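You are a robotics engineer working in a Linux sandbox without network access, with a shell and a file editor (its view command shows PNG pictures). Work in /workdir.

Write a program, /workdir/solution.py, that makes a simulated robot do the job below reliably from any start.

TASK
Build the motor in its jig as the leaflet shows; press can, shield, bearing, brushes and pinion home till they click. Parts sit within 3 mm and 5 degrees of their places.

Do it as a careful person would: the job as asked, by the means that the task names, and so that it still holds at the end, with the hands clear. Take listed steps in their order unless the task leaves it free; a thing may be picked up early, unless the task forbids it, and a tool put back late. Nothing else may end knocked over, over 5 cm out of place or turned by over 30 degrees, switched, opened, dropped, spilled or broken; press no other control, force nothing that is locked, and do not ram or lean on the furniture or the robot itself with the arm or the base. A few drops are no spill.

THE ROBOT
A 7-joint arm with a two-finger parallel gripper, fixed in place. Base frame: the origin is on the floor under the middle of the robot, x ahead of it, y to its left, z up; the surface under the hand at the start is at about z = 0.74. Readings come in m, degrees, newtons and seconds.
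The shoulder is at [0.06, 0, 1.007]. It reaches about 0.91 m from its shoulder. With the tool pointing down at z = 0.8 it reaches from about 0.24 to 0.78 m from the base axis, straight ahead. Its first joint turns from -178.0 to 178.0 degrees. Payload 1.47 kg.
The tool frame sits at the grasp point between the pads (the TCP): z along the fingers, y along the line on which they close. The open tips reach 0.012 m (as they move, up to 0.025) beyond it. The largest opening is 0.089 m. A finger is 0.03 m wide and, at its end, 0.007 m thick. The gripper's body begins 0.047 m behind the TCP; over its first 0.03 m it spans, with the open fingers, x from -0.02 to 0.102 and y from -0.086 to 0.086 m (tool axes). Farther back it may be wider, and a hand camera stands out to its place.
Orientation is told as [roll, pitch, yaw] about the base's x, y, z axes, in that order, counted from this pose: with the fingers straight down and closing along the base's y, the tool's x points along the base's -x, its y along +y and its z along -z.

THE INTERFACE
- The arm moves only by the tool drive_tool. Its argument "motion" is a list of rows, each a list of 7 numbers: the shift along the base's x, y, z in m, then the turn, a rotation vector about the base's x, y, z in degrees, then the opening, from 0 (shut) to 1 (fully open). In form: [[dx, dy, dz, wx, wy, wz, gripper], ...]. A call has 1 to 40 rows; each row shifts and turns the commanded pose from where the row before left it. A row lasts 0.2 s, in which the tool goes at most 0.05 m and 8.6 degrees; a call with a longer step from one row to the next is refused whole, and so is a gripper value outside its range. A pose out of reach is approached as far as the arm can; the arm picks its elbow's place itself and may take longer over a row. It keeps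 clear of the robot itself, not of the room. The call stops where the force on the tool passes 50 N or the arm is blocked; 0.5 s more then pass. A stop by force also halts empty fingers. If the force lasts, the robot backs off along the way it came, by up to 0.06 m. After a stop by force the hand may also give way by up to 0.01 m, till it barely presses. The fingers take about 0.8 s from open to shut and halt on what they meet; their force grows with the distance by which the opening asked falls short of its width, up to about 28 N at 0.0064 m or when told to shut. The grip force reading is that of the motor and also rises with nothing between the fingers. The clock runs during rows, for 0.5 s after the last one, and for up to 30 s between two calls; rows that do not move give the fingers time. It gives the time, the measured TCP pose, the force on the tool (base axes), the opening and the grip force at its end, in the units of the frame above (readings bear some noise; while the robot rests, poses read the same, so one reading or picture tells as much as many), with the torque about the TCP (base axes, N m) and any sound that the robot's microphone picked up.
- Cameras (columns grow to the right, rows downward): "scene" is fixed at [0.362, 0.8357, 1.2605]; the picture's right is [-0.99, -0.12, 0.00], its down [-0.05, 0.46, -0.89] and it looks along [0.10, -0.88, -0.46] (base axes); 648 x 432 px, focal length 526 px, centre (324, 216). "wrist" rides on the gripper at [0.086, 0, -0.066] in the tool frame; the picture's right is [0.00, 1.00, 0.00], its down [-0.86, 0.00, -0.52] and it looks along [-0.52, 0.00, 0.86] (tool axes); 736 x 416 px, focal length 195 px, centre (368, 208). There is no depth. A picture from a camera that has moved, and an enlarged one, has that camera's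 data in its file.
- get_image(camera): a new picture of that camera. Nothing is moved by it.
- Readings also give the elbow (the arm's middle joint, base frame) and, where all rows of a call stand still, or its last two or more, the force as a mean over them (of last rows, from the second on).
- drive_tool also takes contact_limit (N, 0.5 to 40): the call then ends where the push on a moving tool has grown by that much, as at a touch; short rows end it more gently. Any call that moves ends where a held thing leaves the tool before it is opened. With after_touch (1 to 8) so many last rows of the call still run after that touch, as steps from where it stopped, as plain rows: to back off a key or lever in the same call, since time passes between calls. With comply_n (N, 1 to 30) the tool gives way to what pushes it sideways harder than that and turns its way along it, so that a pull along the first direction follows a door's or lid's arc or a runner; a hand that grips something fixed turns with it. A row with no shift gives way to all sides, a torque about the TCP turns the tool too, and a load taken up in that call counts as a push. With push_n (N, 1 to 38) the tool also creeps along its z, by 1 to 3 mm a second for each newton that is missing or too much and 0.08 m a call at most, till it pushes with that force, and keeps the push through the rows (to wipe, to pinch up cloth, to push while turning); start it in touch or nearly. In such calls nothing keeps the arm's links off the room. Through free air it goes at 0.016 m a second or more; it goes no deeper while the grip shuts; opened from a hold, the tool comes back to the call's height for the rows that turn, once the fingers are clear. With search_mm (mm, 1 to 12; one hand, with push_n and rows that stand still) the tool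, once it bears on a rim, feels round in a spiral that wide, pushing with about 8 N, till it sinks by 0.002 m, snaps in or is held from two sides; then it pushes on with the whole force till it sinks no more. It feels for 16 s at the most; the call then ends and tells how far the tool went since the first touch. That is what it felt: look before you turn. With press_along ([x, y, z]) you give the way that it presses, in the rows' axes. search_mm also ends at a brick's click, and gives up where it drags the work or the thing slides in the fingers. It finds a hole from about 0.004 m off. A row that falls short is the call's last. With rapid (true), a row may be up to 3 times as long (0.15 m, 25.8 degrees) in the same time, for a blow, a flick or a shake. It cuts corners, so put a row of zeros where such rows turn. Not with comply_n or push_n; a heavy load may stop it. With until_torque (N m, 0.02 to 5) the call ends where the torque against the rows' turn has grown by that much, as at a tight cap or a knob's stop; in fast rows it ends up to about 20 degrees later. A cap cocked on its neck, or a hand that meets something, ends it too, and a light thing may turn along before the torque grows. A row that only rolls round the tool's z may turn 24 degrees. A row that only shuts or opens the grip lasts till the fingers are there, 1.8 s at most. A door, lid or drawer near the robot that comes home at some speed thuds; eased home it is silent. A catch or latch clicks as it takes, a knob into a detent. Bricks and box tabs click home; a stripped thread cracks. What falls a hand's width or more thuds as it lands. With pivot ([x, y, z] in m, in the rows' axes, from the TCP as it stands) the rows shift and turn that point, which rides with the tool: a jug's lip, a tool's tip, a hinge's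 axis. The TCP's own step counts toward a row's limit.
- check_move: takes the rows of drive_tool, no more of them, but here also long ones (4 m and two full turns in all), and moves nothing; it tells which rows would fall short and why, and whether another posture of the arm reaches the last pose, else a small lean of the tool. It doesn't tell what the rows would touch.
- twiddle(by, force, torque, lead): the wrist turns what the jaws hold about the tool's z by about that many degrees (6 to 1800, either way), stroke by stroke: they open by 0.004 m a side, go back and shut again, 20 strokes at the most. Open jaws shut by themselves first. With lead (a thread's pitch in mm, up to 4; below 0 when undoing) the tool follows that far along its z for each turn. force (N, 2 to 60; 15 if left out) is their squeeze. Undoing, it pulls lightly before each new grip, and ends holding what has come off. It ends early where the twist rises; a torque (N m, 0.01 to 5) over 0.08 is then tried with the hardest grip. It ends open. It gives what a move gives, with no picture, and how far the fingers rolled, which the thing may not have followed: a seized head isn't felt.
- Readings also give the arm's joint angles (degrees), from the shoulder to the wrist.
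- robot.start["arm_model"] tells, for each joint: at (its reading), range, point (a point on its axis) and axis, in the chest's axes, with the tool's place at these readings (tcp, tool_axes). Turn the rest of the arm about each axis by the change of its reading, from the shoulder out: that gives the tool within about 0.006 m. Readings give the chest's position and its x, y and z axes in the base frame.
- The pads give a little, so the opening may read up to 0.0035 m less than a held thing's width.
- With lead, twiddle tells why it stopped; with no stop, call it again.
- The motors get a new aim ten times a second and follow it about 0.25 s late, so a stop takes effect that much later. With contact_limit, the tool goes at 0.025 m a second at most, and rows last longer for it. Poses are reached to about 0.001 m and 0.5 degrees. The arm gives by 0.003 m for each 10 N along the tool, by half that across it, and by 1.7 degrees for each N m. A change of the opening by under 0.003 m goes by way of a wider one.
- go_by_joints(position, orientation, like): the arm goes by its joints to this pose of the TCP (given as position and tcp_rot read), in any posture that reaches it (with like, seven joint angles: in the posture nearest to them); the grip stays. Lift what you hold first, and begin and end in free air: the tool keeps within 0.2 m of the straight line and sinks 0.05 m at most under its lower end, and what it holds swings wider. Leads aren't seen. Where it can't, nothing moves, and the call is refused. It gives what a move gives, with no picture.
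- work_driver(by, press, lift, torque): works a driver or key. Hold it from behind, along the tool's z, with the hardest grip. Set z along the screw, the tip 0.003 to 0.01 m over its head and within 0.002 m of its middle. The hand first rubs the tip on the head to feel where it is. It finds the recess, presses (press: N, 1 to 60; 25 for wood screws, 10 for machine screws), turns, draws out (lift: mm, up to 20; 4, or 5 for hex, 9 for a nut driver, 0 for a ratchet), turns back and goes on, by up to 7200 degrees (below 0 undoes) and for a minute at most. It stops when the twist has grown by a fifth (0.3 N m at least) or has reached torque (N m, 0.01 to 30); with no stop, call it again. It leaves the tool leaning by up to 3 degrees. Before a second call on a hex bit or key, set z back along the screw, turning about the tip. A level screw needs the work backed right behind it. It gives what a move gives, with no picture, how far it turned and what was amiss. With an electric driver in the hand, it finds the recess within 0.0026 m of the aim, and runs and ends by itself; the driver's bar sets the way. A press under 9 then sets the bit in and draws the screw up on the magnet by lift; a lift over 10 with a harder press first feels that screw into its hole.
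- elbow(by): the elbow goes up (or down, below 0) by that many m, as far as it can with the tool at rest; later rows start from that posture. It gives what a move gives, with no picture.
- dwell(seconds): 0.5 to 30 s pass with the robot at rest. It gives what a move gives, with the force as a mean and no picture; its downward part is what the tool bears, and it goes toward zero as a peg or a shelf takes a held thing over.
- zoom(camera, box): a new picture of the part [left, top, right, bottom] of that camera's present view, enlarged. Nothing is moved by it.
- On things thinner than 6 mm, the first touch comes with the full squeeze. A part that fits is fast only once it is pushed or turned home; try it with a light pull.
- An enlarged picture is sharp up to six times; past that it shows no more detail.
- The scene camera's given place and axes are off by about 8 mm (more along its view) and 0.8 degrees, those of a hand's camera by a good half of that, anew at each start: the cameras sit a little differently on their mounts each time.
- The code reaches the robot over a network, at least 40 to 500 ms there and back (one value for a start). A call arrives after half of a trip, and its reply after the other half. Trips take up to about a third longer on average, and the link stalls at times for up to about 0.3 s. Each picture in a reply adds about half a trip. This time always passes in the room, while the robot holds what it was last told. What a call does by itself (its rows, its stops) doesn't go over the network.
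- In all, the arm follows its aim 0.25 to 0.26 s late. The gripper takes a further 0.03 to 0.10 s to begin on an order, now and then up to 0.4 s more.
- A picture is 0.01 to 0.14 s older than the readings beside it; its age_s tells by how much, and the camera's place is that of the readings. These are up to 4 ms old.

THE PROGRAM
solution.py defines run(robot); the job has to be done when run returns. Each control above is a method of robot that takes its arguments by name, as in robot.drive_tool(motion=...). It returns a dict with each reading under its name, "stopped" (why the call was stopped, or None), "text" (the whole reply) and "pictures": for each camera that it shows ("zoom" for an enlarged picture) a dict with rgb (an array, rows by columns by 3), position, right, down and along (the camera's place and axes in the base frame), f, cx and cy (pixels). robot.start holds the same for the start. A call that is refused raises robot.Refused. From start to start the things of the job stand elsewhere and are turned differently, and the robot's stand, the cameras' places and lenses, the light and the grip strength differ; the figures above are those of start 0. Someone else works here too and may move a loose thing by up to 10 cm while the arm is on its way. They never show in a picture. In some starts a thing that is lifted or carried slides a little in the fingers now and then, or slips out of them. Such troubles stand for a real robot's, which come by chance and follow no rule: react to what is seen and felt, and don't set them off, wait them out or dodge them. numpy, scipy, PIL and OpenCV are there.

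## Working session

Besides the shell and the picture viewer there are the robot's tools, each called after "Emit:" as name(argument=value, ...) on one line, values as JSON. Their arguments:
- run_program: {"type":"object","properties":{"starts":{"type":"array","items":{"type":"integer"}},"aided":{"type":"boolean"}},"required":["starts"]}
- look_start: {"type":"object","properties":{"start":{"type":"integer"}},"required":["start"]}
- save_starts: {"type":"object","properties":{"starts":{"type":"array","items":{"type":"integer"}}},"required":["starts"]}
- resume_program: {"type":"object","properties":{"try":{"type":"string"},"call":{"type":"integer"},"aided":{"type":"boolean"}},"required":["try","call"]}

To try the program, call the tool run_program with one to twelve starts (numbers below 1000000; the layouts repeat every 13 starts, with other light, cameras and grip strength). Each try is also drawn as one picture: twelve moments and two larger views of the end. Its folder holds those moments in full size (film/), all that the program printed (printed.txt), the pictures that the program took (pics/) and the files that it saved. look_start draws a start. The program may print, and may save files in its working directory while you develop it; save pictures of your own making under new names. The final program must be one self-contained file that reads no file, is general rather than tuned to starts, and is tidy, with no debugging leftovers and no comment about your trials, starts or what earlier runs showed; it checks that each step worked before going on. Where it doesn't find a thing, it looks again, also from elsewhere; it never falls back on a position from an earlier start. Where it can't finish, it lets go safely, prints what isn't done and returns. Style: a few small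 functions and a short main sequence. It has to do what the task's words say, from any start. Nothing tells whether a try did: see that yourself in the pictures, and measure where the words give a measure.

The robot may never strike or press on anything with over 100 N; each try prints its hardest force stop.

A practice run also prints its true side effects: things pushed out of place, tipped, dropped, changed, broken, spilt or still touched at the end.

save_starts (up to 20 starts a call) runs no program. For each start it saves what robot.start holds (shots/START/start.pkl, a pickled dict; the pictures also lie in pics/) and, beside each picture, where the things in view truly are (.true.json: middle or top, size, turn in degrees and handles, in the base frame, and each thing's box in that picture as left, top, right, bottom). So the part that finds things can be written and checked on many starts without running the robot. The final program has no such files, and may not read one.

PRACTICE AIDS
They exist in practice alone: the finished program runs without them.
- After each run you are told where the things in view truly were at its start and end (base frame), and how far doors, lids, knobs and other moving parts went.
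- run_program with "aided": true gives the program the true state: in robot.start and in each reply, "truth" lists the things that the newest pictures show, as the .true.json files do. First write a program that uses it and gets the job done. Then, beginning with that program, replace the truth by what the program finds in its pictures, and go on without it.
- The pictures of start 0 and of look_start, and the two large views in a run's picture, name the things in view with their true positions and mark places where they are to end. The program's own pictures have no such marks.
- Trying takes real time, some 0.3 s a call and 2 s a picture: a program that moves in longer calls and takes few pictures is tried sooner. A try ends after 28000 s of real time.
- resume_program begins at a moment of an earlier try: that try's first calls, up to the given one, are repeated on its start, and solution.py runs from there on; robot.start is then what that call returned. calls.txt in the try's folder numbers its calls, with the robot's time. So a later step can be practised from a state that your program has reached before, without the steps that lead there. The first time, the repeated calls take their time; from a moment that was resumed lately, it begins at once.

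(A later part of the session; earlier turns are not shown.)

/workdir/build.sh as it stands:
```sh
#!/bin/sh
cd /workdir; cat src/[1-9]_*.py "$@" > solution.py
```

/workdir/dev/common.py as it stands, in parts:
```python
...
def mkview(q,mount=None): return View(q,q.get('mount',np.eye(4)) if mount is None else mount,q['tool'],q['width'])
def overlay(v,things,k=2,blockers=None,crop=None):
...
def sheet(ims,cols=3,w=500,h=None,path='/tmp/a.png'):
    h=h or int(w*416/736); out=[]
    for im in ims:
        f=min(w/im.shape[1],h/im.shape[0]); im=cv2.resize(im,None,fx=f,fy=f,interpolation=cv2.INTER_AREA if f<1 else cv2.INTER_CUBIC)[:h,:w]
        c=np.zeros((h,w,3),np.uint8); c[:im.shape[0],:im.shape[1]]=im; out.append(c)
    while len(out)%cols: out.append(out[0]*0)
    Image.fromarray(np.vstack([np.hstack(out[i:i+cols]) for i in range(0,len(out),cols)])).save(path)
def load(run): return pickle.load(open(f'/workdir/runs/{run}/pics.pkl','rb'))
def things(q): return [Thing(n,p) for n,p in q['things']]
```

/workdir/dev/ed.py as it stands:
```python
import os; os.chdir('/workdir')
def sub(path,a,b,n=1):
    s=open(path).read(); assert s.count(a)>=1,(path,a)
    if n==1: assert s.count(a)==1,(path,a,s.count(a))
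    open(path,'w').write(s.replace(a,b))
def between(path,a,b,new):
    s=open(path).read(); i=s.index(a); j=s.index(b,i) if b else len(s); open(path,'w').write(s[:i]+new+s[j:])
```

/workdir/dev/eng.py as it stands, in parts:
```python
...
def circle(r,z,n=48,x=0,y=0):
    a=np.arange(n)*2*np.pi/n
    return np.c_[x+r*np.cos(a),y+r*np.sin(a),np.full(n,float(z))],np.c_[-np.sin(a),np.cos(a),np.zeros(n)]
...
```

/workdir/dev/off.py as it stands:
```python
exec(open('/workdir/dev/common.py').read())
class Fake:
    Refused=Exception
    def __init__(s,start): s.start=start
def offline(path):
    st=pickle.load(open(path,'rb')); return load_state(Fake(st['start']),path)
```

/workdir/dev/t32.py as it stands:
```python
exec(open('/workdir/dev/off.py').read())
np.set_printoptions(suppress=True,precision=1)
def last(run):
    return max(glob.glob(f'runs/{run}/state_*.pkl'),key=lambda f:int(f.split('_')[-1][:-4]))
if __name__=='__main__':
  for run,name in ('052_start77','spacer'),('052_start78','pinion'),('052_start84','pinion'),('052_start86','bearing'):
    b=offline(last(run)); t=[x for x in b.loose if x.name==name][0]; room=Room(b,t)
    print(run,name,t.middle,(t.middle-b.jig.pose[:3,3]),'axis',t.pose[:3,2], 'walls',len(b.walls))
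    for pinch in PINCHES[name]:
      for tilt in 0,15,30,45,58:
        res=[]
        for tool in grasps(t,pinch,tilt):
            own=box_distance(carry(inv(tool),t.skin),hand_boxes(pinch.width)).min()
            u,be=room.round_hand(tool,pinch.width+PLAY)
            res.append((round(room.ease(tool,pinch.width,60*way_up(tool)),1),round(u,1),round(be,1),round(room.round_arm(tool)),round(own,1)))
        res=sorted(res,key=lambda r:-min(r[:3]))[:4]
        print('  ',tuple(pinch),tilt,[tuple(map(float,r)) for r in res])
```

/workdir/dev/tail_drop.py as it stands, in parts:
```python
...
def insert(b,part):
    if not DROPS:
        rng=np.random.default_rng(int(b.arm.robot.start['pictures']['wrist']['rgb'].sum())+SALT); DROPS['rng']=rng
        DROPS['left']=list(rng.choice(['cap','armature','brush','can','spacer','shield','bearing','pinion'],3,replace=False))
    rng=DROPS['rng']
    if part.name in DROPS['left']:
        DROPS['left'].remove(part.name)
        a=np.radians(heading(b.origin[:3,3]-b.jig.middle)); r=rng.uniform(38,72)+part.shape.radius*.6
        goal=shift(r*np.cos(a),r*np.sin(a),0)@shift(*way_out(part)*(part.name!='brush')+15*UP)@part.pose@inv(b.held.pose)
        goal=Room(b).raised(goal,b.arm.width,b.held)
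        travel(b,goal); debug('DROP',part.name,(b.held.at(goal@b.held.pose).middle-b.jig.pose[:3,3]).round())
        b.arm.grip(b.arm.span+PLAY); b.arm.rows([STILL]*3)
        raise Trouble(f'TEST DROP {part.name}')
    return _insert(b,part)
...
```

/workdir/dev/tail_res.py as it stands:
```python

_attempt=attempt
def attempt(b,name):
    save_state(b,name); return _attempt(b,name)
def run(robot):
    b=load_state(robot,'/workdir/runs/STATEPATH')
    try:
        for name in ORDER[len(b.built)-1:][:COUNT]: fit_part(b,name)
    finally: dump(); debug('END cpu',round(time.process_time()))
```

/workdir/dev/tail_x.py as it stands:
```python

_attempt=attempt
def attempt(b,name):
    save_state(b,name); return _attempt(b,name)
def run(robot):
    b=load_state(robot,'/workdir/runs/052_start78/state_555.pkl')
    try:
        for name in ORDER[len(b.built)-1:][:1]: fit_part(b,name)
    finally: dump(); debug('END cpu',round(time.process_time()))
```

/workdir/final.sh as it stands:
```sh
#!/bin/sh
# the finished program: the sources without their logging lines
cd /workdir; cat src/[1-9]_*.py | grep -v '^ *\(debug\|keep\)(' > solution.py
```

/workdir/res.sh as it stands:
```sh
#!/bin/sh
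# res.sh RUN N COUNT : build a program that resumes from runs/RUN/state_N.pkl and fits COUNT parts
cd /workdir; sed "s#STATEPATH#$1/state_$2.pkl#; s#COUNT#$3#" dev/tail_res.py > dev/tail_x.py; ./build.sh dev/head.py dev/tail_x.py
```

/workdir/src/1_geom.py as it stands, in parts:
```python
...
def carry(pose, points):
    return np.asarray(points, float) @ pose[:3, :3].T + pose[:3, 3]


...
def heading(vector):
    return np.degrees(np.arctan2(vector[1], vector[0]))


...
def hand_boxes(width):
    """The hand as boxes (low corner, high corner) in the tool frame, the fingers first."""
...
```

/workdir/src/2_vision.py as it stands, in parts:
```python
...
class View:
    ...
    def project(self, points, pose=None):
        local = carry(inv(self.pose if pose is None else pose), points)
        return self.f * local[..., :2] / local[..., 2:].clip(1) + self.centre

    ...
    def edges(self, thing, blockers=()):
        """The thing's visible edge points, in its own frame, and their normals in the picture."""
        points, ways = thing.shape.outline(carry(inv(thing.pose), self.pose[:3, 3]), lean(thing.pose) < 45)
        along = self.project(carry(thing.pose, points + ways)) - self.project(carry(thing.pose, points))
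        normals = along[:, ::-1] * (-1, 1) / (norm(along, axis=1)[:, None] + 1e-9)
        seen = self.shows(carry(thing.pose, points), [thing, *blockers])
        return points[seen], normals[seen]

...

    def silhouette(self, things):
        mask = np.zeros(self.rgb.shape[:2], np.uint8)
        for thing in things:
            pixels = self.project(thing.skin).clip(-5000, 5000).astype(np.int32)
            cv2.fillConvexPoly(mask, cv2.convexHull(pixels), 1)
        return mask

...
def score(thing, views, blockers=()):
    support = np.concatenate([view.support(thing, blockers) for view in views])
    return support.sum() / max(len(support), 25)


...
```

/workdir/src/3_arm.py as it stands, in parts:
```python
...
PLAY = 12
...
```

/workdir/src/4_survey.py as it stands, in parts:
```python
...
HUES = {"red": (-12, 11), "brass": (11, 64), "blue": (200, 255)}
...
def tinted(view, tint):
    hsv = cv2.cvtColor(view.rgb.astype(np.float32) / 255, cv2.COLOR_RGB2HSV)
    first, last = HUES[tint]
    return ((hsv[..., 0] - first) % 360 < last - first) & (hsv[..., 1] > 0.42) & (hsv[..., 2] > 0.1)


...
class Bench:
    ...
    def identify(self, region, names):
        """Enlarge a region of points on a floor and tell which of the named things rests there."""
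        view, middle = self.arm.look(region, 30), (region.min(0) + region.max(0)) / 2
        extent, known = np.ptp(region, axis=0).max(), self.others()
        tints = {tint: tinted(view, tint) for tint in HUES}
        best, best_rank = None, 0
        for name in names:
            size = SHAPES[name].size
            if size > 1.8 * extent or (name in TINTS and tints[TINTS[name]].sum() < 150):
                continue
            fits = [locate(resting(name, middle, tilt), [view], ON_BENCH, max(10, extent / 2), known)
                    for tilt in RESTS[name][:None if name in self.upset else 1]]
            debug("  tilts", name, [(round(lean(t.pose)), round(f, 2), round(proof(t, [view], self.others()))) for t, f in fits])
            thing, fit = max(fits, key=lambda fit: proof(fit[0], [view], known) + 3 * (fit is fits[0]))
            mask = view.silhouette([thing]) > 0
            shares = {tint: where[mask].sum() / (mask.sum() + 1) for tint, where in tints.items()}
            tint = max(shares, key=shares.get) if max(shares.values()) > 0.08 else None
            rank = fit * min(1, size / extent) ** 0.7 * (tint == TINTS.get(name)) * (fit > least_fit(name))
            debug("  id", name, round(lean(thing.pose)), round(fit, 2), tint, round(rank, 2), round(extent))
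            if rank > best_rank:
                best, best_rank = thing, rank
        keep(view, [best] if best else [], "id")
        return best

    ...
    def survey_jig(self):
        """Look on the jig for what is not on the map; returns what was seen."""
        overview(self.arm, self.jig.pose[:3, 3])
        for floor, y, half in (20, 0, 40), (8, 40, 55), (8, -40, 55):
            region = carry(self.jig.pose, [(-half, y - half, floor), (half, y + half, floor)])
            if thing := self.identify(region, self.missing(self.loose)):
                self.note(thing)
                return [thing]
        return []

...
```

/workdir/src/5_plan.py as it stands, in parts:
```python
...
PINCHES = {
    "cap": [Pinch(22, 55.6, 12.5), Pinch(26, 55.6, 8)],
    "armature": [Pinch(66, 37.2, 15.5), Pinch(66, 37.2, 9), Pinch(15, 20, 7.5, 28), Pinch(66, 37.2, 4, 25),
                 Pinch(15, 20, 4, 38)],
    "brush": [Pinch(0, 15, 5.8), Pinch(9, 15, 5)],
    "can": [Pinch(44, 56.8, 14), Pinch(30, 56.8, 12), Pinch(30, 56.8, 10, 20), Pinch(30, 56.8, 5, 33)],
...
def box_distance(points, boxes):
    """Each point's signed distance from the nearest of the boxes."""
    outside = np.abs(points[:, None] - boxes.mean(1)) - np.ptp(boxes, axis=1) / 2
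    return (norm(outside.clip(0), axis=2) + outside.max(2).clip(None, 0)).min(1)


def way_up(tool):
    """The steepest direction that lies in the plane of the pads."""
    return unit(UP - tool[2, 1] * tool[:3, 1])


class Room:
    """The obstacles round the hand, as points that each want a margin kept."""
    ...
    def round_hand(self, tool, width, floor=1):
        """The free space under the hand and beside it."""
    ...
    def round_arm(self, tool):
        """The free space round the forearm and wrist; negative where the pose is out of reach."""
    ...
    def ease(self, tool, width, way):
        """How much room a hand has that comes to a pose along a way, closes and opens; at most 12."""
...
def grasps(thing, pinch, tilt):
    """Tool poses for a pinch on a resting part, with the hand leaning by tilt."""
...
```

```bash
cd /workdir && python3 dev/summ.py 054; ./res.sh 052_start78 555 1
```

```text
054_start86 | bearing@379 seat?0.62 seat?0.58 !!the bearing was not found  | bearing@453 seat?0.63 seat?0.58 !!the bearing was not found  | bearing@527 seat?0.6 seat?0.55 !!the bearing was not found  | bearing@602 seat?0.57 seat?0.56 !!the bearing was not found  | bearing@676 seat?0.64 seat?0.62 !!the bearing was not found  | bearing@748 seat?0.58 seat?0.56 !!the bearing was not found  | bearing@822 seat?0.56 seat?0.55 !!the bearing was not found  | bearing@895 seat?0.59 seat?0.59 !!the bearing was not found  | bearing@967 seat?0.57 seat?0.64 !!the bearing was not found  | bearing@1040 seat?0.6 seat?0.6 !!the bearing was not found  END cpu 81
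```

Emit:
resume_program(try="052_start78", call=555)

```text
start 78: the program ran to its end; ended at 1238 s after 80 calls; force stops 0; side effects: none; picture: runs/055_start78/film.png
truly, at the start (base frame, m): brush end cap middle [0.704, 0.183, 0.76], turned 150.0 degrees; wound armature middle [0.467, 0.084, 0.759], turned 46.0 degrees; brass spacer middle [0.382, 0.28, 0.745], turned -165.0 degrees; motor can middle [0.449, 0.202, 0.77], turned 42.0 degrees; front shield middle [0.574, 0.235, 0.749], turned -38.0 degrees; front bearing middle [0.683, -0.131, 0.745], turned 128.0 degrees; brush cartridge middle [0.568, -0.07, 0.747], turned -30.0 degrees; brush cartridge middle [0.491, -0.025, 0.747], turned -23.0 degrees; motor pinion middle [0.642, 0.107, 0.748], turned 71.0 degrees
truly, at the end (base frame, m): brush end cap middle [0.54, 0.1, 0.78], turned 90.0 degrees; wound armature middle [0.54, 0.1, 0.827], turned 139.0 degrees; motor can middle [0.54, 0.1, 0.824], turned -90.0 degrees; front shield middle [0.54, 0.1, 0.859], turned 0.0 degrees; front bearing middle [0.54, 0.1, 0.868], turned -127.0 degrees; brush cartridge middle [0.54, 0.131, 0.783], turned -180.0 degrees; brush cartridge middle [0.54, 0.068, 0.783], turned 0.0 degrees; motor pinion middle [0.54, 0.1, 0.886], turned -62.0 degrees; armature stand middle [0.54, 0.335, 0.756], turned -90.0 degrees; leaflet middle [0.868, 0.114, 0.873], turned -92.0 degrees
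the pinion is no longer where it was
```

```bash
cd /workdir && python3 dev/summ.py 055
```

```text
055_start78 | pinion@555 prop92z754.38 !!the pinion is no longer where it was  | pinion@565 MOVE:pinion t22 | pinion@584 MOVE:pinion t58 | pinion@600 *snap p-0.2 END cpu 11
```

```bash
cd /workdir && head -24 runs/054_start86/log.txt | cut -c1-120; python3 - <<'E'
exec(open('/workdir/dev/common.py').read())
P=load('054_start86'); print([q['name'] for q in P[:10]])
sheet([overlay(mkview(P[j]),things(P[j]),k=1) for j in (0,2,3,4)],2,600)
E
```

```text
STATE bearing 379 t 632.4 cpu 1
in seat bearing 0.62 [  0.46   0.09 -10.67  -1.14  -0.55 -60.  ]
  tilts bearing [(0, 0.0, 0), (90, 0.0, 0)]
  id bearing 0 0.0 brass 0.0 80
  tilts bearing [(0, np.float64(0.08), -17), (90, np.float64(0.37), 0)]
  id bearing 90 0.37 red 0.0 110
  tilts bearing [(0, np.float64(0.05), -22), (90, np.float64(0.14), -11)]
  id bearing 90 0.14 red 0.0 110
in seat bearing 0.58 [  0.5    0.06 -10.79  -1.41   0.92  75.  ]
  tilts bearing [(0, 0.0, 0), (90, 0.0, 0)]
  id bearing 0 0.0 brass 0.0 80
  tilts bearing [(0, np.float64(0.06), -18), (90, np.float64(0.36), 0)]
  id bearing 90 0.36 red 0.0 110
  tilts bearing [(0, np.float64(0.05), -21), (90, np.float64(0.06), -73)]
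  id bearing 0 0.05 red 0.0 110
TROUBLE the bearing was not found [ 470.6 -179.6 1045.6]
STATE bearing 453 t 724.0 cpu 8
in seat bearing 0.63 [  0.65   0.04 -10.68  -0.8    0.92  75.  ]
  tilts bearing [(0, 0.0, 0), (90, 0.0, 0)]
  id bearing 0 0.0 brass 0.0 80
  tilts bearing [(0, np.float64(0.13), -14), (90, np.float64(0.36), 0)]
  id bearing 90 0.36 red 0.0 110
  tilts bearing [(0, np.float64(0.03), -24), (90, np.float64(0.08), -67)]
  id bearing 0 0.03 red 0.0 110
['survey', 'survey', 'survey', 'survey', 'survey', 'seat', 'id', 'id', 'id', 'survey']
```

View /tmp/a.png

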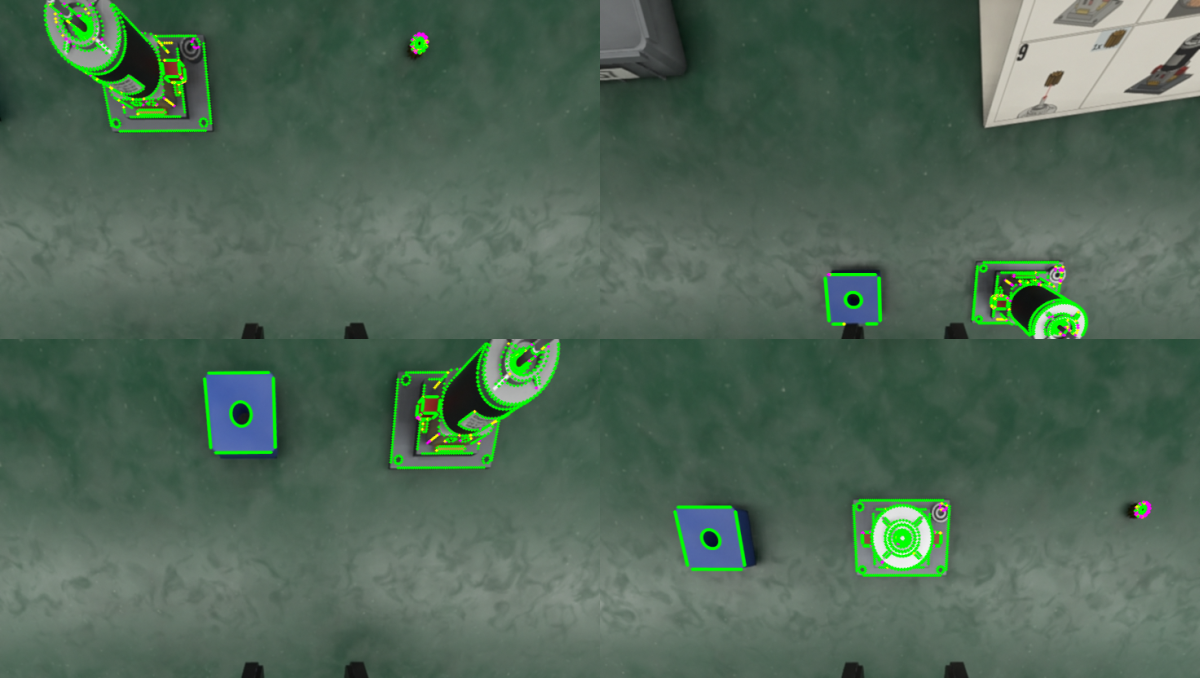

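```bash
cd /workdir && cat > /tmp/e.py <<'E'
exec(open('/workdir/dev/ed.py').read())
sub('src/4_survey.py','''        for floor, y, half in (20, 0, 40), (8, 40, 55), (8, -40, 55):
            region = carry(self.jig.pose, [(-half, y - half, floor), (half, y + half, floor)])
''','''        for middle in (0, 0, 20), *itertools.product((-28, 28), (-50, 50), [8]):
            region = carry(self.jig.pose, np.add(middle, [(-40, -40, 0), (40, 40, 0)]))
''')
sub('dev/tail_res.py','''    finally:''','''    except Trouble as t: print(t)
    finally:''')
E
python3 /tmp/e.py; sed -i 's/    b=load_state(robot,\(.*\))$/    b=load_state(robot,\1)/' dev/tail_res.py; ./res.sh 052_start86 379 1
```

```text
(no output)
```

Emit:
resume_program(try="052_start86", call=379)

```text
start 86: the program ran to its end; ended at 896 s after 153 calls; force stops 0; side effects: none; picture: runs/056_start86/film.png
truly, at the start (base frame, m): brush end cap middle [0.42, 0.236, 0.76], turned 106.0 degrees; wound armature middle [0.328, 0.356, 0.759], turned -49.0 degrees; brass spacer middle [0.647, 0.28, 0.745], turned -53.0 degrees; motor can middle [0.694, 0.141, 0.77], turned -99.0 degrees; front shield middle [0.628, -0.024, 0.749], turned -35.0 degrees; front bearing middle [0.455, 0.107, 0.745], turned -55.0 degrees; brush cartridge middle [0.381, 0.135, 0.747], turned -26.0 degrees; brush cartridge middle [0.554, 0.079, 0.747], turned -16.0 degrees; motor pinion middle [0.575, -0.102, 0.748], turned -170.0 degrees
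truly, at the end (base frame, m): brush end cap middle [0.54, 0.2, 0.78], turned 90.0 degrees; wound armature middle [0.54, 0.2, 0.827], turned 19.0 degrees; motor can middle [0.54, 0.2, 0.824], turned -90.0 degrees; front shield middle [0.54, 0.2, 0.859], turned 1.0 degrees; front bearing middle [0.571, 0.151, 0.753], turned 115.0 degrees; brush cartridge middle [0.54, 0.168, 0.783], turned 0.0 degrees; brush cartridge middle [0.54, 0.231, 0.783], turned 180.0 degrees; armature stand middle [0.54, 0.435, 0.756], turned -90.0 degrees; leaflet middle [0.878, 0.07, 0.873], turned -83.0 degrees
the bearing is no longer where it was
the bearing is no longer where it was
the bearing is no longer where it was
the bearing is no longer where it was
the bearing is no longer where it was
the bearing is no longer where it was
the bearing is no longer where it was
the bearing is no longer where it was
the bearing is no longer where it was
the bearing is no longer where it was
the bearing could not be fitted
```

```bash
cd /workdir && python3 dev/summ.py 056 | cut -c1-600; grep -v step runs/056_start86/log.txt | grep -v tilts| head -16 | cut -c1-130
```

```text
056_start86 | bearing@379 seat?0.59 prop62z771.4 !!the bearing is no longer where it was  | bearing@406 seat?0.59 prop62z771.15 !!the bearing is no longer where it was  | bearing@420 seat?0.59 prop69z750.09 !!the bearing is no longer where it was  | bearing@434 seat?0.71 prop62z773. !!the bearing is no longer where it was  | bearing@448 seat?0.63 prop62z771.89 !!the bearing is no longer where it was  | bearing@462 seat?0.6 prop62z771.69 !!the bearing is no longer where it was  | bearing@476 seat?0.58 prop67z747.41 !!the bearing is no longer where it was  | bearing@490 seat?0.75 prop62z771.13 !

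STATE bearing 379 t 632.4 cpu 0
in seat bearing 0.59 [   0.38    0.13  -10.43   -0.56   -2.02 -164.99]
  id bearing 0 0.0 brass 0.0 80
  id bearing 90 0.57 None 0.23 80
propped bearing 0.17 0.5 [480.96 164.03 771.4 ] 62
confirm bearing 0.5 [-18.63 -12.07  10.15  -0.25 -27.53   1.24]
TROUBLE the bearing is no longer where it was [475.4 151.  879.3]
STATE bearing 406 t 669.2 cpu 4
in seat bearing 0.59 [   0.39    0.19  -10.72   -0.58   -1.34 -134.99]
  id bearing 0 0.0 brass 0.0 80
  id bearing 90 0.58 None 0.23 80
propped bearing 0.17 0.5 [480.8  164.74 771.15] 62
confirm bearing 0.5 [-18.82 -11.77   9.9   -0.26 -27.62   1.31]
TROUBLE the bearing is no longer where it was [475.2 152.1 879. ]
STATE bearing 420 t 694.3 cpu 6
in seat bearing 0.59 [  0.42   0.12 -10.65  -0.75  -1.12 -75.  ]
```

```bash
cd /workdir; cat > /tmp/e.py <<'E'
exec(open('/workdir/dev/ed.py').read())
sub('src/2_vision.py','''    def silhouette(self, things):''','''    def discount(self, things):
        """Let the edges of these things speak for nothing else."""
        for thing in things:
            radius = int(2 * self.f / norm(thing.middle - self.pose[:3, 3])) + 1
            for pixel in self.project(carry(thing.pose, self.edges(thing, things)[0])):
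                cv2.circle(self.field, pixel.round().astype(int).tolist(), radius, (0, 0), -1)

    def silhouette(self, things):''')
sub('src/4_survey.py','''        tints = {tint: tinted(view, tint) for tint in HUES}
''','''        tints = {tint: tinted(view, tint) for tint in HUES}
        view.discount(known)
''')
E
grep -c "def discount" src/2_vision.py || python3 /tmp/e.py; cat > dev/t35.py <<'E'
exec(open('/workdir/dev/off.py').read())
debug=lambda *a: None
b=offline('runs/052_start86/state_379.pkl'); P=[q for q in load('056_start86') if q['name']=='id' and q['things']]
q=P[0]; v=mkview(q); t=things(q)[0]; print('false',t.middle,score(t,[v],b.built)); ims=[overlay(v,[t],k=1,blockers=b.built)]
t0=time.time(); v.discount(b.built); print('after',score(t,[v],b.built),time.time()-t0); ims.append(np.dstack([(norm(v.field,axis=2)*255).astype(np.uint8)]*3))
for run,st in ('050_start83',57),('052_start83',57):
    b=offline(f'runs/{run}/state_{st}.pkl')
    q=[q for q in load(run) if q['name']=='id' and q['things'] and q['things'][0][0]=='armature'][0]; v=mkview(q); t=things(q)[0]
    s=score(t,[v],b.built); v.discount(b.built); print('armature on jig',s,score(t,[v],b.built))
sheet(ims,2,600)
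E
python3 dev/t35.py
```

```text
0
false [500.21 175.98 758.7 ] 0.5683527147841635
after 0.055036717299097926 0.11754202842712402
armature on jig 0.575012381849707 0.4522738178840149
armature on jig 0.5605980686714737 0.4352506120126555
```

View /tmp/a.png

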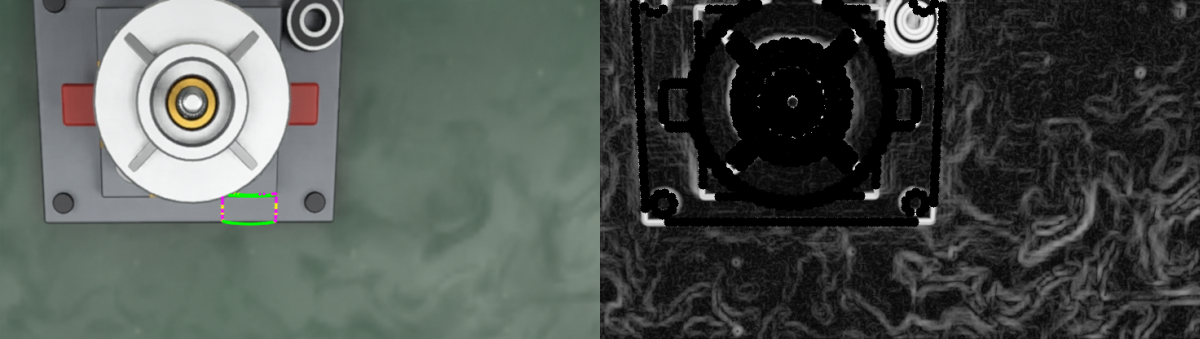

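```bash
cd /workdir && ./res.sh 052_start86 379 1
```

```text
(no output)
```

Emit:
resume_program(try="052_start86", call=379)

```text
start 86: the program ran to its end; ended at 882 s after 92 calls; force stops 0; side effects: none; picture: runs/057_start86/film.png
truly, at the start (base frame, m): brush end cap middle [0.42, 0.236, 0.76], turned 106.0 degrees; wound armature middle [0.328, 0.356, 0.759], turned -49.0 degrees; brass spacer middle [0.647, 0.28, 0.745], turned -53.0 degrees; motor can middle [0.694, 0.141, 0.77], turned -99.0 degrees; front shield middle [0.628, -0.024, 0.749], turned -35.0 degrees; front bearing middle [0.455, 0.107, 0.745], turned -55.0 degrees; brush cartridge middle [0.381, 0.135, 0.747], turned -26.0 degrees; brush cartridge middle [0.554, 0.079, 0.747], turned -16.0 degrees; motor pinion middle [0.575, -0.102, 0.748], turned -170.0 degrees
truly, at the end (base frame, m): brush end cap middle [0.54, 0.2, 0.78], turned 90.0 degrees; wound armature middle [0.54, 0.2, 0.827], turned 19.0 degrees; motor can middle [0.54, 0.2, 0.824], turned -90.0 degrees; front shield middle [0.54, 0.2, 0.859], turned 1.0 degrees; front bearing middle [0.571, 0.151, 0.753], turned 115.0 degrees; brush cartridge middle [0.54, 0.168, 0.783], turned 0.0 degrees; brush cartridge middle [0.54, 0.231, 0.783], turned 180.0 degrees; motor pinion middle [0.575, -0.102, 0.748], turned -170.0 degrees; leaflet middle [0.878, 0.07, 0.873], turned -83.0 degrees; armature stand middle [0.54, 0.435, 0.756], turned -90.0 degrees
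there is no way to take the bearing to its place
there is no way to take the bearing to its place
there is no way to take the bearing to its place
there is no way to take the bearing to its place
there is no way to take the bearing to its place
there is no way to take the bearing to its place
there is no way to take the bearing to its place
there is no way to take the bearing to its place
there is no way to take the bearing to its place
there is no way to take the bearing to its place
the bearing could not be fitted
```

```bash
cd /workdir && python3 dev/summ.py 057 | cut -c1-500; grep -v step runs/057_start86/log.txt | grep -v tilts| head -12 | cut -c1-130
```

```text
057_start86 | bearing@379 seat?0.71 !!there is no way to take the bearing to its pl | bearing@408 !!there is no way to take the bearing to its pl | bearing@415 !!there is no way to take the bearing to its pl | bearing@422 !!there is no way to take the bearing to its pl | bearing@429 !!there is no way to take the bearing to its pl | bearing@436 !!there is no way to take the bearing to its pl | bearing@443 !!there is no way to take the bearing to its pl | bearing@450 !!there is no way to take the 

STATE bearing 379 t 632.4 cpu 0
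in seat bearing 0.71 [ -1.57   0.73 -11.87   2.24  -0.4  104.99]
  id bearing 0 0.0 brass 0.0 80
  id bearing 90 0.08 None 0.0 80
  id bearing 90 0.06 None 0.0 80
  id bearing 0 0.68 None 0.28 80
propped bearing 0.78 0.78 [570.94 151.36 753.79] 0
confirm bearing 0.78 [-0.28  0.49  0.06  0.01  0.02 -0.  ]
TROUBLE there is no way to take the bearing to its place [579.5 119.  872.4]
STATE bearing 408 t 669.1 cpu 19
propped bearing 0.78 0.78 [570.82 151.38 753.74] 0
confirm bearing 0.78 [-0.08 -0.07  0.05  0.01  0.02 -0.  ]
```

```bash
cd /workdir && cat > dev/t36.py <<'E'
__name__='x'
exec(open('/workdir/dev/t32.py').read())
b=offline(last('057_start86')); t=[x for x in b.loose if x.name=='bearing'][0]; room=Room(b,t)
for pinch in PINCHES['bearing'][:1]:
  for tilt in 15,22,30,38,45:
    res=[]
    for tool in grasps(t,pinch,tilt):
        u,be=room.round_hand(tool,pinch.width+PLAY)
        loc=carry(inv(tool),room.points); bx=hand_boxes(pinch.width+PLAY); d=np.array([box_distance(loc,bx[k:k+1]).min() for k in range(len(bx))]); k=d.argmin(); p=room.points[box_distance(loc,bx[k:k+1]).argmin()]-b.jig.pose[:3,3]
        res.append((round(float(min(u,be)),1),round(float(room.ease(tool,pinch.width,60*way_up(tool))),1),round(float(room.round_arm(tool))),int(k),p.round().tolist(),round(heading(-tool[:,2]))))
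    print(tilt,sorted(res,reverse=True)[:3])
E
python3 dev/t36.py
```

```text
15 [(-1.6, -3.2, 108, 4, [28.0, -20.0, 25.0], -45), (-3.2, -3.7, 109, 0, [11.0, -35.0, 28.0], -90), (-3.3, -3.4, 106, 4, [27.0, -24.0, 25.0], -30)]
22 [(-1.6, -3.2, 119, 4, [28.0, -20.0, 29.0], -45), (-3.2, -3.9, 117, 0, [11.0, -35.0, 28.0], -90), (-3.3, -3.1, 116, 4, [27.0, -24.0, 29.0], -30)]
30 [(-1.3, -2.8, 133, 4, [28.0, -20.0, 33.0], -45), (-3.2, -3.6, 129, 4, [11.0, -35.0, 28.0], -90), (-3.2, -3.6, 129, 0, [11.0, -35.0, 28.0], -90)]
38 [(0.0, -1.9, 150, 4, [28.0, -20.0, 33.0], -45), (0.0, -1.9, 150, 0, [28.0, -20.0, 33.0], -45), (-1.6, -1.7, 142, 5, [2.0, -41.0, 36.0], -90)]
45 [(0.9, -1.3, 162, 4, [6.0, -46.0, 37.0], -45), (-0.0, -1.3, 162, 0, [6.0, -46.0, 37.0], -45), (-1.6, -1.1, 152, 5, [2.0, -41.0, 36.0], -90)]
```

```bash
cd /workdir; sed -i 's/^SALT=0/SALT=1/' dev/tail_drop.py; sed -i 's/        travel(b,goal); debug/        if b.arm.chain.solve(Room(b).raised(goal,b.arm.width,b.held),loosely=True) is None: return _insert(b,part)\n        travel(b,goal); debug/' dev/tail_drop.py; ./build.sh dev/head.py dev/tail_drop.py; python3 -c "import ast;ast.parse(open('solution.py').read())"; cp -r src dev/src_058
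```

```text
(no output)
```

Emit:
run_program(starts=[88,89,90,91,92,93,94,95,96,97])

```text
start 88: the program ran to its end; ended at 927 s after 523 calls; force stops 0; side effects: none; picture: runs/058_start88/film.png
truly, at the start (base frame, m): brush end cap middle [0.423, 0.375, 0.76], turned -73.0 degrees; wound armature middle [0.66, 0.425, 0.759], turned 153.0 degrees; brass spacer middle [0.621, 0.14, 0.745], turned -177.0 degrees; motor can middle [0.675, 0.287, 0.77], turned -24.0 degrees; front shield middle [0.416, 0.217, 0.749], turned 10.0 degrees; front bearing middle [0.492, -0.003, 0.745], turned -7.0 degrees; brush cartridge middle [0.54, 0.16, 0.747], turned 3.0 degrees; brush cartridge middle [0.518, 0.088, 0.747], turned -8.0 degrees; motor pinion middle [0.678, 0.133, 0.748], turned -140.0 degrees; armature stand middle [0.54, 0.535, 0.756], turned -90.0 degrees
truly, at the end (base frame, m): brush end cap middle [0.54, 0.3, 0.78], turned 90.0 degrees; wound armature middle [0.54, 0.3, 0.827], turned -146.0 degrees; brass spacer middle [0.621, 0.14, 0.745], turned -177.0 degrees; motor can middle [0.542, 0.801, 0.769], turned -62.0 degrees; front shield middle [0.416, 0.217, 0.749], turned 10.0 degrees; front bearing middle [0.492, -0.003, 0.745], turned -7.0 degrees; brush cartridge middle [0.54, 0.269, 0.783], turned 0.0 degrees; brush cartridge middle [0.54, 0.331, 0.783], turned -180.0 degrees; motor pinion middle [0.678, 0.133, 0.748], turned -140.0 degrees; armature stand middle [0.54, 0.535, 0.756], turned -90.0 degrees; leaflet middle [0.869, 0.361, 0.873], turned -82.0 degrees
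the armature is no longer where it was
a move was stopped in row 13: the held thing left the tool; the commanded pose is now the measured one
the brush does not go in
the brush is no longer where it was
TEST DROP can
there is no way to take the can to its place
a pose is out of reach
a pose is out of reach
a pose is out of reach
a pose is out of reach
a pose is out of reach
a pose is out of reach
a pose is out of reach
a pose is out of reach
the can could not be fitted; not done: can, spacer, shield, bearing, pinion

start 89: the program ran to its end; ended at 680 s after 396 calls; force stops 0; side effects: none; picture: runs/058_start89/film.png
truly, at the start (base frame, m): brush end cap middle [0.406, 0.1, 0.76], turned 171.0 degrees; wound armature middle [0.685, 0.473, 0.759], turned -1.0 degrees; brass spacer middle [0.546, 0.447, 0.745], turned -148.0 degrees; motor can middle [0.685, 0.33, 0.77], turned 17.0 degrees; front shield middle [0.623, 0.1, 0.749], turned 81.0 degrees; front bearing middle [0.6, 0.002, 0.745], turned 12.0 degrees; brush cartridge middle [0.402, 0.296, 0.747], turned 45.0 degrees; brush cartridge middle [0.413, 0.182, 0.747], turned -41.0 degrees; motor pinion middle [0.47, 0.232, 0.748], turned 100.0 degrees
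truly, at the end (base frame, m): brush end cap middle [0.54, 0.3, 0.78], turned 90.0 degrees; wound armature middle [0.54, 0.3, 0.827], turned -121.0 degrees; brass spacer middle [0.547, 0.486, 0.747], turned 43.0 degrees; motor can middle [0.54, 0.3, 0.824], turned -90.0 degrees; front shield middle [0.623, 0.1, 0.749], turned 81.0 degrees; front bearing middle [0.6, 0.002, 0.745], turned 12.0 degrees; brush cartridge middle [0.54, 0.331, 0.783], turned -180.0 degrees; motor pinion middle [0.47, 0.232, 0.748], turned 100.0 degrees; armature stand middle [0.54, 0.535, 0.756], turned -90.0 degrees; leaflet middle [0.858, 0.316, 0.873], turned -97.0 degrees
TEST DROP cap
the cap is no longer where it was
TEST DROP spacer
the spacer is no longer where it was
the spacer is no longer where it was
there is no way to take the spacer to its place
there is no way to take the spacer to its place
there is no way to take the spacer to its place
there is no way to take the spacer to its place
there is no way to take the spacer to its place
there is no way to take the spacer to its place
there is no way to take the spacer to its place
the spacer could not be fitted; not done: spacer, shield, bearing, pinion

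start 90: the program ran to its end; ended at 1211 s after 573 calls; force stops 0; side effects: none; picture: runs/058_start90/film.png
truly, at the start (base frame, m): brush end cap middle [0.462, 0.334, 0.76], turned -98.0 degrees; wound armature middle [0.652, 0.25, 0.759], turned 93.0 degrees; brass spacer middle [0.669, 0.089, 0.745], turned -69.0 degrees; motor can middle [0.712, 0.387, 0.77], turned 140.0 degrees; front shield middle [0.71, 0.165, 0.749], turned -116.0 degrees; front bearing middle [0.277, 0.131, 0.745], turned -58.0 degrees; brush cartridge middle [0.505, 0.063, 0.747], turned -20.0 degrees; brush cartridge middle [0.48, -0.013, 0.747], turned 0.0 degrees; motor pinion middle [0.549, 0.089, 0.748], turned 24.0 degrees; armature stand middle [0.54, 0.435, 0.756], turned -90.0 degrees
truly, at the end (base frame, m): brush end cap middle [0.54, 0.2, 0.78], turned 90.0 degrees; wound armature middle [0.54, 0.2, 0.827], turned 96.0 degrees; motor can middle [0.54, 0.2, 0.824], turned -90.0 degrees; front shield middle [0.54, 0.2, 0.859], turned 179.0 degrees; front bearing middle [0.54, 0.2, 0.868], turned 47.0 degrees; brush cartridge middle [0.54, 0.231, 0.783], turned 180.0 degrees; brush cartridge middle [0.54, 0.168, 0.783], turned 0.0 degrees; motor pinion middle [0.54, 0.2, 0.886], turned 91.0 degrees; armature stand middle [0.54, 0.435, 0.756], turned -90.0 degrees; leaflet middle [0.887, 0.237, 0.873], turned -88.0 degrees
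TEST DROP cap
the cap is no longer where it was
TEST DROP can
TEST DROP spacer

start 91: the program ran to its end; ended at 2099 s after 1084 calls; force stops 0; side effects: none; picture: runs/058_start91/film.png
truly, at the start (base frame, m): brush end cap middle [0.704, 0.183, 0.76], turned 150.0 degrees; wound armature middle [0.467, 0.084, 0.759], turned 46.0 degrees; brass spacer middle [0.382, 0.28, 0.745], turned -165.0 degrees; motor can middle [0.449, 0.202, 0.77], turned 42.0 degrees; front shield middle [0.574, 0.235, 0.749], turned -38.0 degrees; front bearing middle [0.683, -0.131, 0.745], turned 128.0 degrees; brush cartridge middle [0.568, -0.07, 0.747], turned -30.0 degrees; brush cartridge middle [0.491, -0.025, 0.747], turned -23.0 degrees; motor pinion middle [0.642, 0.107, 0.748], turned 71.0 degrees; armature stand middle [0.54, 0.335, 0.756], turned -90.0 degrees
truly, at the end (base frame, m): brush end cap middle [0.54, 0.1, 0.78], turned 90.0 degrees; wound armature middle [0.54, 0.1, 0.827], turned 49.0 degrees; brass spacer middle [0.336, 0.27, 0.745], turned -159.0 degrees; front shield middle [0.574, 0.235, 0.749], turned -38.0 degrees; front bearing middle [0.683, -0.131, 0.745], turned 128.0 degrees; brush cartridge middle [0.54, 0.131, 0.783], turned -180.0 degrees; brush cartridge middle [0.54, 0.068, 0.783], turned 0.0 degrees; motor pinion middle [0.642, 0.107, 0.748], turned 71.0 degrees
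TEST DROP armature
the armature is no longer where it was
a move was stopped in row 27: the held thing left the tool; the commanded pose is now the measured one
the armature is no longer where it was
TEST DROP can
the can was not found
the can was not found
the can was not found
the can was not found
the can was not found
the can was not found
the can was not found
the can was not found
the can was not found
the can could not be fitted; not done: can, spacer, shield, bearing, pinion

start 92: the program ran to its end; ended at 879 s after 447 calls; force stops 0; side effects: none; picture: runs/058_start92/film.png
truly, at the start (base frame, m): brush end cap middle [0.457, 0.281, 0.76], turned -123.0 degrees; wound armature middle [0.662, 0.245, 0.759], turned -165.0 degrees; brass spacer middle [0.506, -0.155, 0.745], turned 3.0 degrees; motor can middle [0.425, 0.067, 0.77], turned 136.0 degrees; front shield middle [0.675, 0.088, 0.749], turned -140.0 degrees; front bearing middle [0.381, 0.174, 0.745], turned -145.0 degrees; brush cartridge middle [0.607, 0.007, 0.747], turned 13.0 degrees; brush cartridge middle [0.586, -0.087, 0.747], turned -2.0 degrees; motor pinion middle [0.547, 0.045, 0.748], turned 100.0 degrees; armature stand middle [0.54, 0.385, 0.756], turned -90.0 degrees
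truly, at the end (base frame, m): brush end cap middle [0.54, 0.15, 0.78], turned -90.0 degrees; wound armature middle [0.54, 0.15, 0.827], turned -44.0 degrees; motor can middle [0.54, 0.15, 0.824], turned -90.0 degrees; front shield middle [0.54, 0.15, 0.859], turned -90.0 degrees; front bearing middle [0.54, 0.15, 0.868], turned -123.0 degrees; brush cartridge middle [0.54, 0.182, 0.783], turned -180.0 degrees; brush cartridge middle [0.54, 0.118, 0.783], turned 0.0 degrees; motor pinion middle [0.54, 0.15, 0.886], turned 88.0 degrees; armature stand middle [0.54, 0.385, 0.756], turned -90.0 degrees; leaflet middle [0.899, 0.017, 0.873], turned -86.0 degrees
the can is no longer where it was
TEST DROP bearing
TEST DROP pinion

start 93: the program ran to its end; ended at 1045 s after 574 calls; force stops 0; side effects: none; picture: runs/058_start93/film.png
truly, at the start (base frame, m): brush end cap middle [0.692, -0.01, 0.76], turned -114.0 degrees; wound armature middle [0.487, 0.035, 0.759], turned 6.0 degrees; brass spacer middle [0.532, 0.259, 0.745], turned 142.0 degrees; motor can middle [0.74, 0.126, 0.77], turned -125.0 degrees; front shield middle [0.73, 0.261, 0.749], turned -64.0 degrees; front bearing middle [0.466, -0.069, 0.745], turned 83.0 degrees; brush cartridge middle [0.62, 0.051, 0.747], turned -10.0 degrees; brush cartridge middle [0.616, -0.052, 0.747], turned -23.0 degrees; motor pinion middle [0.605, -0.002, 0.748], turned 84.0 degrees
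truly, at the end (base frame, m): brush end cap middle [0.59, 0.15, 0.78], turned 90.0 degrees; wound armature middle [0.59, 0.15, 0.827], turned -86.0 degrees; motor can middle [0.59, 0.15, 0.824], turned -90.0 degrees; front shield middle [0.59, 0.15, 0.859], turned -89.0 degrees; front bearing middle [0.59, 0.15, 0.868], turned -173.0 degrees; brush cartridge middle [0.59, 0.182, 0.783], turned -180.0 degrees; brush cartridge middle [0.59, 0.118, 0.783], turned 0.0 degrees; motor pinion middle [0.59, 0.15, 0.886], turned 152.0 degrees; armature stand middle [0.59, 0.385, 0.756], turned -90.0 degrees; leaflet middle [0.908, 0.128, 0.873], turned -92.0 degrees
TEST DROP cap
TEST DROP armature
a move was stopped in row 10: the held thing left the tool; the commanded pose is now the measured one
TEST DROP pinion

start 94: the program ran to its end; ended at 1097 s after 549 calls; force stops 0; side effects: none; picture: runs/058_start94/film.png
truly, at the start (base frame, m): brush end cap middle [0.548, 0.268, 0.76], turned -108.0 degrees; wound armature middle [0.675, 0.189, 0.759], turned -25.0 degrees; brass spacer middle [0.498, 0.168, 0.745], turned 175.0 degrees; motor can middle [0.738, 0.363, 0.77], turned -126.0 degrees; front shield middle [0.573, -0.111, 0.749], turned -63.0 degrees; front bearing middle [0.709, 0.042, 0.745], turned -167.0 degrees; brush cartridge middle [0.437, 0.063, 0.747], turned -8.0 degrees; brush cartridge middle [0.585, -0.005, 0.747], turned 6.0 degrees; motor pinion middle [0.652, 0.026, 0.748], turned -144.0 degrees
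truly, at the end (base frame, m): brush end cap middle [0.59, 0.15, 0.78], turned 90.0 degrees; wound armature middle [0.59, 0.15, 0.827], turned -106.0 degrees; motor can middle [0.59, 0.15, 0.824], turned -90.0 degrees; front shield middle [0.59, 0.15, 0.859], turned 0.0 degrees; front bearing middle [0.59, 0.15, 0.868], turned -59.0 degrees; brush cartridge middle [0.59, 0.182, 0.783], turned 0.0 degrees; brush cartridge middle [0.59, 0.119, 0.783], turned 0.0 degrees; motor pinion middle [0.59, 0.15, 0.886], turned 93.0 degrees; armature stand middle [0.59, 0.385, 0.756], turned -90.0 degrees; leaflet middle [0.889, 0.023, 0.873], turned -101.0 degrees
the cap is no longer where it was
TEST DROP cap
TEST DROP brush
TEST DROP pinion
the pinion is no longer where it was

start 95: the program ran to its end; ended at 1647 s after 1135 calls; force stops 0; side effects: none; picture: runs/058_start95/film.png
truly, at the start (base frame, m): brush end cap middle [0.396, 0.269, 0.76], turned -69.0 degrees; wound armature middle [0.412, 0.14, 0.759], turned -166.0 degrees; brass spacer middle [0.584, 0.2, 0.745], turned -120.0 degrees; motor can middle [0.653, 0.226, 0.77], turned 174.0 degrees; front shield middle [0.524, -0.222, 0.749], turned 114.0 degrees; front bearing middle [0.494, 0.201, 0.745], turned -7.0 degrees; brush cartridge middle [0.627, -0.051, 0.747], turned 14.0 degrees; brush cartridge middle [0.525, -0.072, 0.747], turned -11.0 degrees; motor pinion middle [0.737, 0.081, 0.748], turned 55.0 degrees
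truly, at the end (base frame, m): brush end cap middle [0.54, 0.1, 0.78], turned -90.0 degrees; wound armature middle [0.54, 0.1, 0.827], turned -73.0 degrees; motor can middle [0.54, 0.1, 0.824], turned -89.0 degrees; front shield middle [0.54, 0.1, 0.859], turned -180.0 degrees; front bearing middle [0.54, 0.152, 0.753], turned 41.0 degrees; brush cartridge middle [0.54, 0.068, 0.783], turned 0.0 degrees; brush cartridge middle [0.54, 0.131, 0.783], turned -180.0 degrees; motor pinion middle [0.737, 0.081, 0.748], turned 55.0 degrees
a move was stopped in row 13: the held thing left the tool; the commanded pose is now the measured one
TEST DROP spacer
a move was stopped in row 9: the held thing left the tool; the commanded pose is now the measured one
TEST DROP bearing
the bearing was not found
the bearing was not found
the bearing was not found
the bearing was not found
the bearing was not found
the bearing was not found
the bearing was not found
the bearing was not found
the bearing was not found
the bearing could not be fitted; not done: bearing, pinion

start 96: the program ran to its end; ended at 847 s after 470 calls; force stops 0; side effects: none; picture: runs/058_start96/film.png
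truly, at the start (base frame, m): brush end cap middle [0.393, 0.149, 0.76], turned -163.0 degrees; wound armature middle [0.593, 0.162, 0.778], turned 87.0 degrees; brass spacer middle [0.633, -0.012, 0.745], turned -125.0 degrees; motor can middle [0.765, 0.144, 0.77], turned 72.0 degrees; front shield middle [0.679, -0.162, 0.749], turned 99.0 degrees; front bearing middle [0.502, -0.077, 0.745], turned -31.0 degrees; brush cartridge middle [0.662, 0.037, 0.747], turned 4.0 degrees; brush cartridge middle [0.418, 0.041, 0.747], turned -27.0 degrees; motor pinion middle [0.448, -0.1, 0.748], turned -23.0 degrees; armature stand middle [0.59, 0.385, 0.756], turned -90.0 degrees
truly, at the end (base frame, m): brush end cap middle [0.59, 0.15, 0.78], turned -90.0 degrees; wound armature middle [0.59, 0.15, 0.827], turned 41.0 degrees; motor can middle [0.59, 0.15, 0.824], turned -90.0 degrees; front shield middle [0.59, 0.15, 0.859], turned -180.0 degrees; front bearing middle [0.59, 0.15, 0.868], turned 75.0 degrees; brush cartridge middle [0.59, 0.118, 0.783], turned 0.0 degrees; brush cartridge middle [0.59, 0.181, 0.783], turned -180.0 degrees; motor pinion middle [0.59, 0.15, 0.886], turned 3.0 degrees; armature stand middle [0.59, 0.385, 0.756], turned -90.0 degrees; leaflet middle [0.968, 0.047, 0.873], turned -90.0 degrees
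a move was stopped in row 15: the held thing left the tool; the commanded pose is now the measured one
a move was stopped in row 7: the held thing left the tool; the commanded pose is now the measured one
TEST DROP brush

start 97: the program ran to its end; ended at 691 s after 327 calls; force stops 0; side effects: none; picture: runs/058_start97/film.png
truly, at the start (base frame, m): brush end cap middle [0.649, 0.271, 0.76], turned -86.0 degrees; wound armature middle [0.674, 0.591, 0.759], turned -162.0 degrees; brass spacer middle [0.419, 0.284, 0.745], turned 50.0 degrees; motor can middle [0.596, 0.414, 0.77], turned -122.0 degrees; front shield middle [0.402, 0.104, 0.749], turned -138.0 degrees; front bearing middle [0.438, 0.332, 0.745], turned 103.0 degrees; brush cartridge middle [0.51, 0.19, 0.747], turned -7.0 degrees; brush cartridge middle [0.511, 0.066, 0.747], turned 4.0 degrees; motor pinion middle [0.388, 0.346, 0.748], turned 157.0 degrees
truly, at the end (base frame, m): brush end cap middle [0.54, 0.3, 0.78], turned 90.0 degrees; wound armature middle [0.54, 0.3, 0.827], turned 22.0 degrees; brass spacer middle [0.419, 0.284, 0.745], turned 50.0 degrees; motor can middle [0.806, 0.491, 0.769], turned 7.0 degrees; front shield middle [0.402, 0.104, 0.749], turned -138.0 degrees; front bearing middle [0.438, 0.332, 0.745], turned 103.0 degrees; brush cartridge middle [0.54, 0.269, 0.783], turned 0.0 degrees; motor pinion middle [0.388, 0.346, 0.748], turned 157.0 degrees; armature stand middle [0.54, 0.535, 0.756], turned -90.0 degrees; leaflet middle [0.875, 0.2, 0.873], turned -95.0 degrees
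TEST DROP armature
TEST DROP can
there is no way to take the can to its place
there is no way to take the can to its place
there is no way to take the can to its place
there is no way to take the can to its place
there is no way to take the can to its place
there is no way to take the can to its place
there is no way to take the can to its place
there is no way to take the can to its place
there is no way to take the can to its place
the can could not be fitted; not done: can, spacer, shield, bearing, pinion
```

```bash
cd /workdir; python3 dev/summ.py 058 | sed -E 's/(\| [a-z]+@[0-9]+ (seat\?[0-9.]+ )*!!(there is no way|a pose is out|the [a-z]+ was not)[^|]*){3,}/| ...stuck /' | sed -E 's/\*snap p-?[0-9.]+/ok/g; s/p[0-9.]+ T ok/ok/g; s/@[0-9]+//g; s/ t[0-9]+//g; s/the [a-z]+ is no longer where it was/moved/g; s/\| [a-z]+ (ok|p-?[0-9.]+) //g' | grep . | cut -c1-520; grep -h "^DROP can" runs/05[28]*/log.txt | wc -l; grep -c "thud" runs/050_*/log.txt | tr '\n' ' '
```

```text
058_start88 | armature MOVE:armature | armature !!moved  | brush !!SLIP | brush slid[-0.2, 0.0, 13.0, 1.2, -0.1, -0.1] p19.8 F12.6 p12.0 F11.5 p12.0 slid[-0.0, -6.4, 5.8, -0.4, 0.1, 0.1] p13.0 F6.4 p5.6 F5.7 p5.4 p12.6 F6.1 p5.2 F5.0 p4.4 !!the brush does not go in  | brush !!moved  | can DROP[74., -7., 204.] *thud !! | ...stuck 
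058_start89 | cap DROP[-42., -62., 100.] !! | cap MOVE:cap !!moved  | cap MOVE:cap | spacer DROP[3., 64., 178.] *thud !! | spacer !!moved  | spacer !!moved  | ...stuck 
058_start90 | cap DROP[-46., 78., 100.] !! | cap MOVE:cap | cap MOVE:cap | cap !!moved  | armature MOVE:armature | can DROP[43., 46., 204.] *thud !! | can MOVE:can | can MOVE:can | spacer DROP[47., -40., 178.] *thud !! | spacer MOVE:spacer | spacer MOVE:spacer END cpu 75
058_start91 | armature DROP[-67., 17., 146.] !! | armature seat?0.1 prop0z805. !!moved  | armature MOVE:armature | armature !!SLIP | armature MOVE:armature | armature !!moved  | can DROP[-46., 52., 204.] *thud+thud *thud !! | ...stuck 
058_start92 | can !!moved  | bearing DROP[-45., 7., 180.] *thud !! | pinion DROP[3., -45., 182.] *thud !! | pinion MOVE:pinion | pinion MOVE:pinion END cpu 43
058_start93 | cap DROP[49., -77., 100.] !! | cap MOVE:cap | cap MOVE:cap | cap MOVE:cap | armature DROP[-70., -32., 146.] !! | armature seat?0.07 MOVE:armature | brush slid[-0.2, 0.1, -2.0, -1.2, 0.1, -0.0] ok | shield !!SLIP | pinion DROP[6., -63., 182.] *thud !! END cpu 67
058_start94 | cap !!moved  | cap DROP[-42., 68., 100.] !! | cap MOVE:cap | brush DROP[-43., -59., 78.] !! | brush slid[-0.2, -0.9, 2.4, -1.1, -0.2, 0.4] ok | pinion DROP[30., -61., 182.] *thud !! | pinion prop88z753.7 !!moved  | pinion MOVE:pinion | pinion MOVE:pinion END cpu 56
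058_start95 | cap slid[2.6, 0.4, -0.2, -0.5, -0.1, 0.1] p-0.0 | can *thud !!SLIP | spacer DROP[20., 46., 178.] *thud !! | shield !!SLIP | bearing DROP[-25., 54., 180.] *thud !! | ...stuck 
058_start96 | cap MOVE:armature | armature !!SLIP | armature !!SLIP | brush DROP[30., -82., 78.] !! | pinion slid[-0.1, 0.7, -2.2, -0.1, -0.1, 0.1] ok END cpu 64
058_start97 | armature MOVE:armature | armature DROP[44., -55., 146.] !! | can DROP[27., 56., 204.] !! | ...stuck 
6
runs/050_start76/log.txt:1 runs/050_start77/log.txt:0 runs/050_start78/log.txt:0 runs/050_start79/log.txt:0 runs/050_start80/log.txt:0 runs/050_start81/log.txt:1 runs/050_start82/log.txt:0 runs/050_start83/log.txt:0 runs/050_start84/log.txt:0 runs/050_start85/log.txt:0 runs/050_start86/log.txt:0 runs/050_start87/log.txt:0 
```

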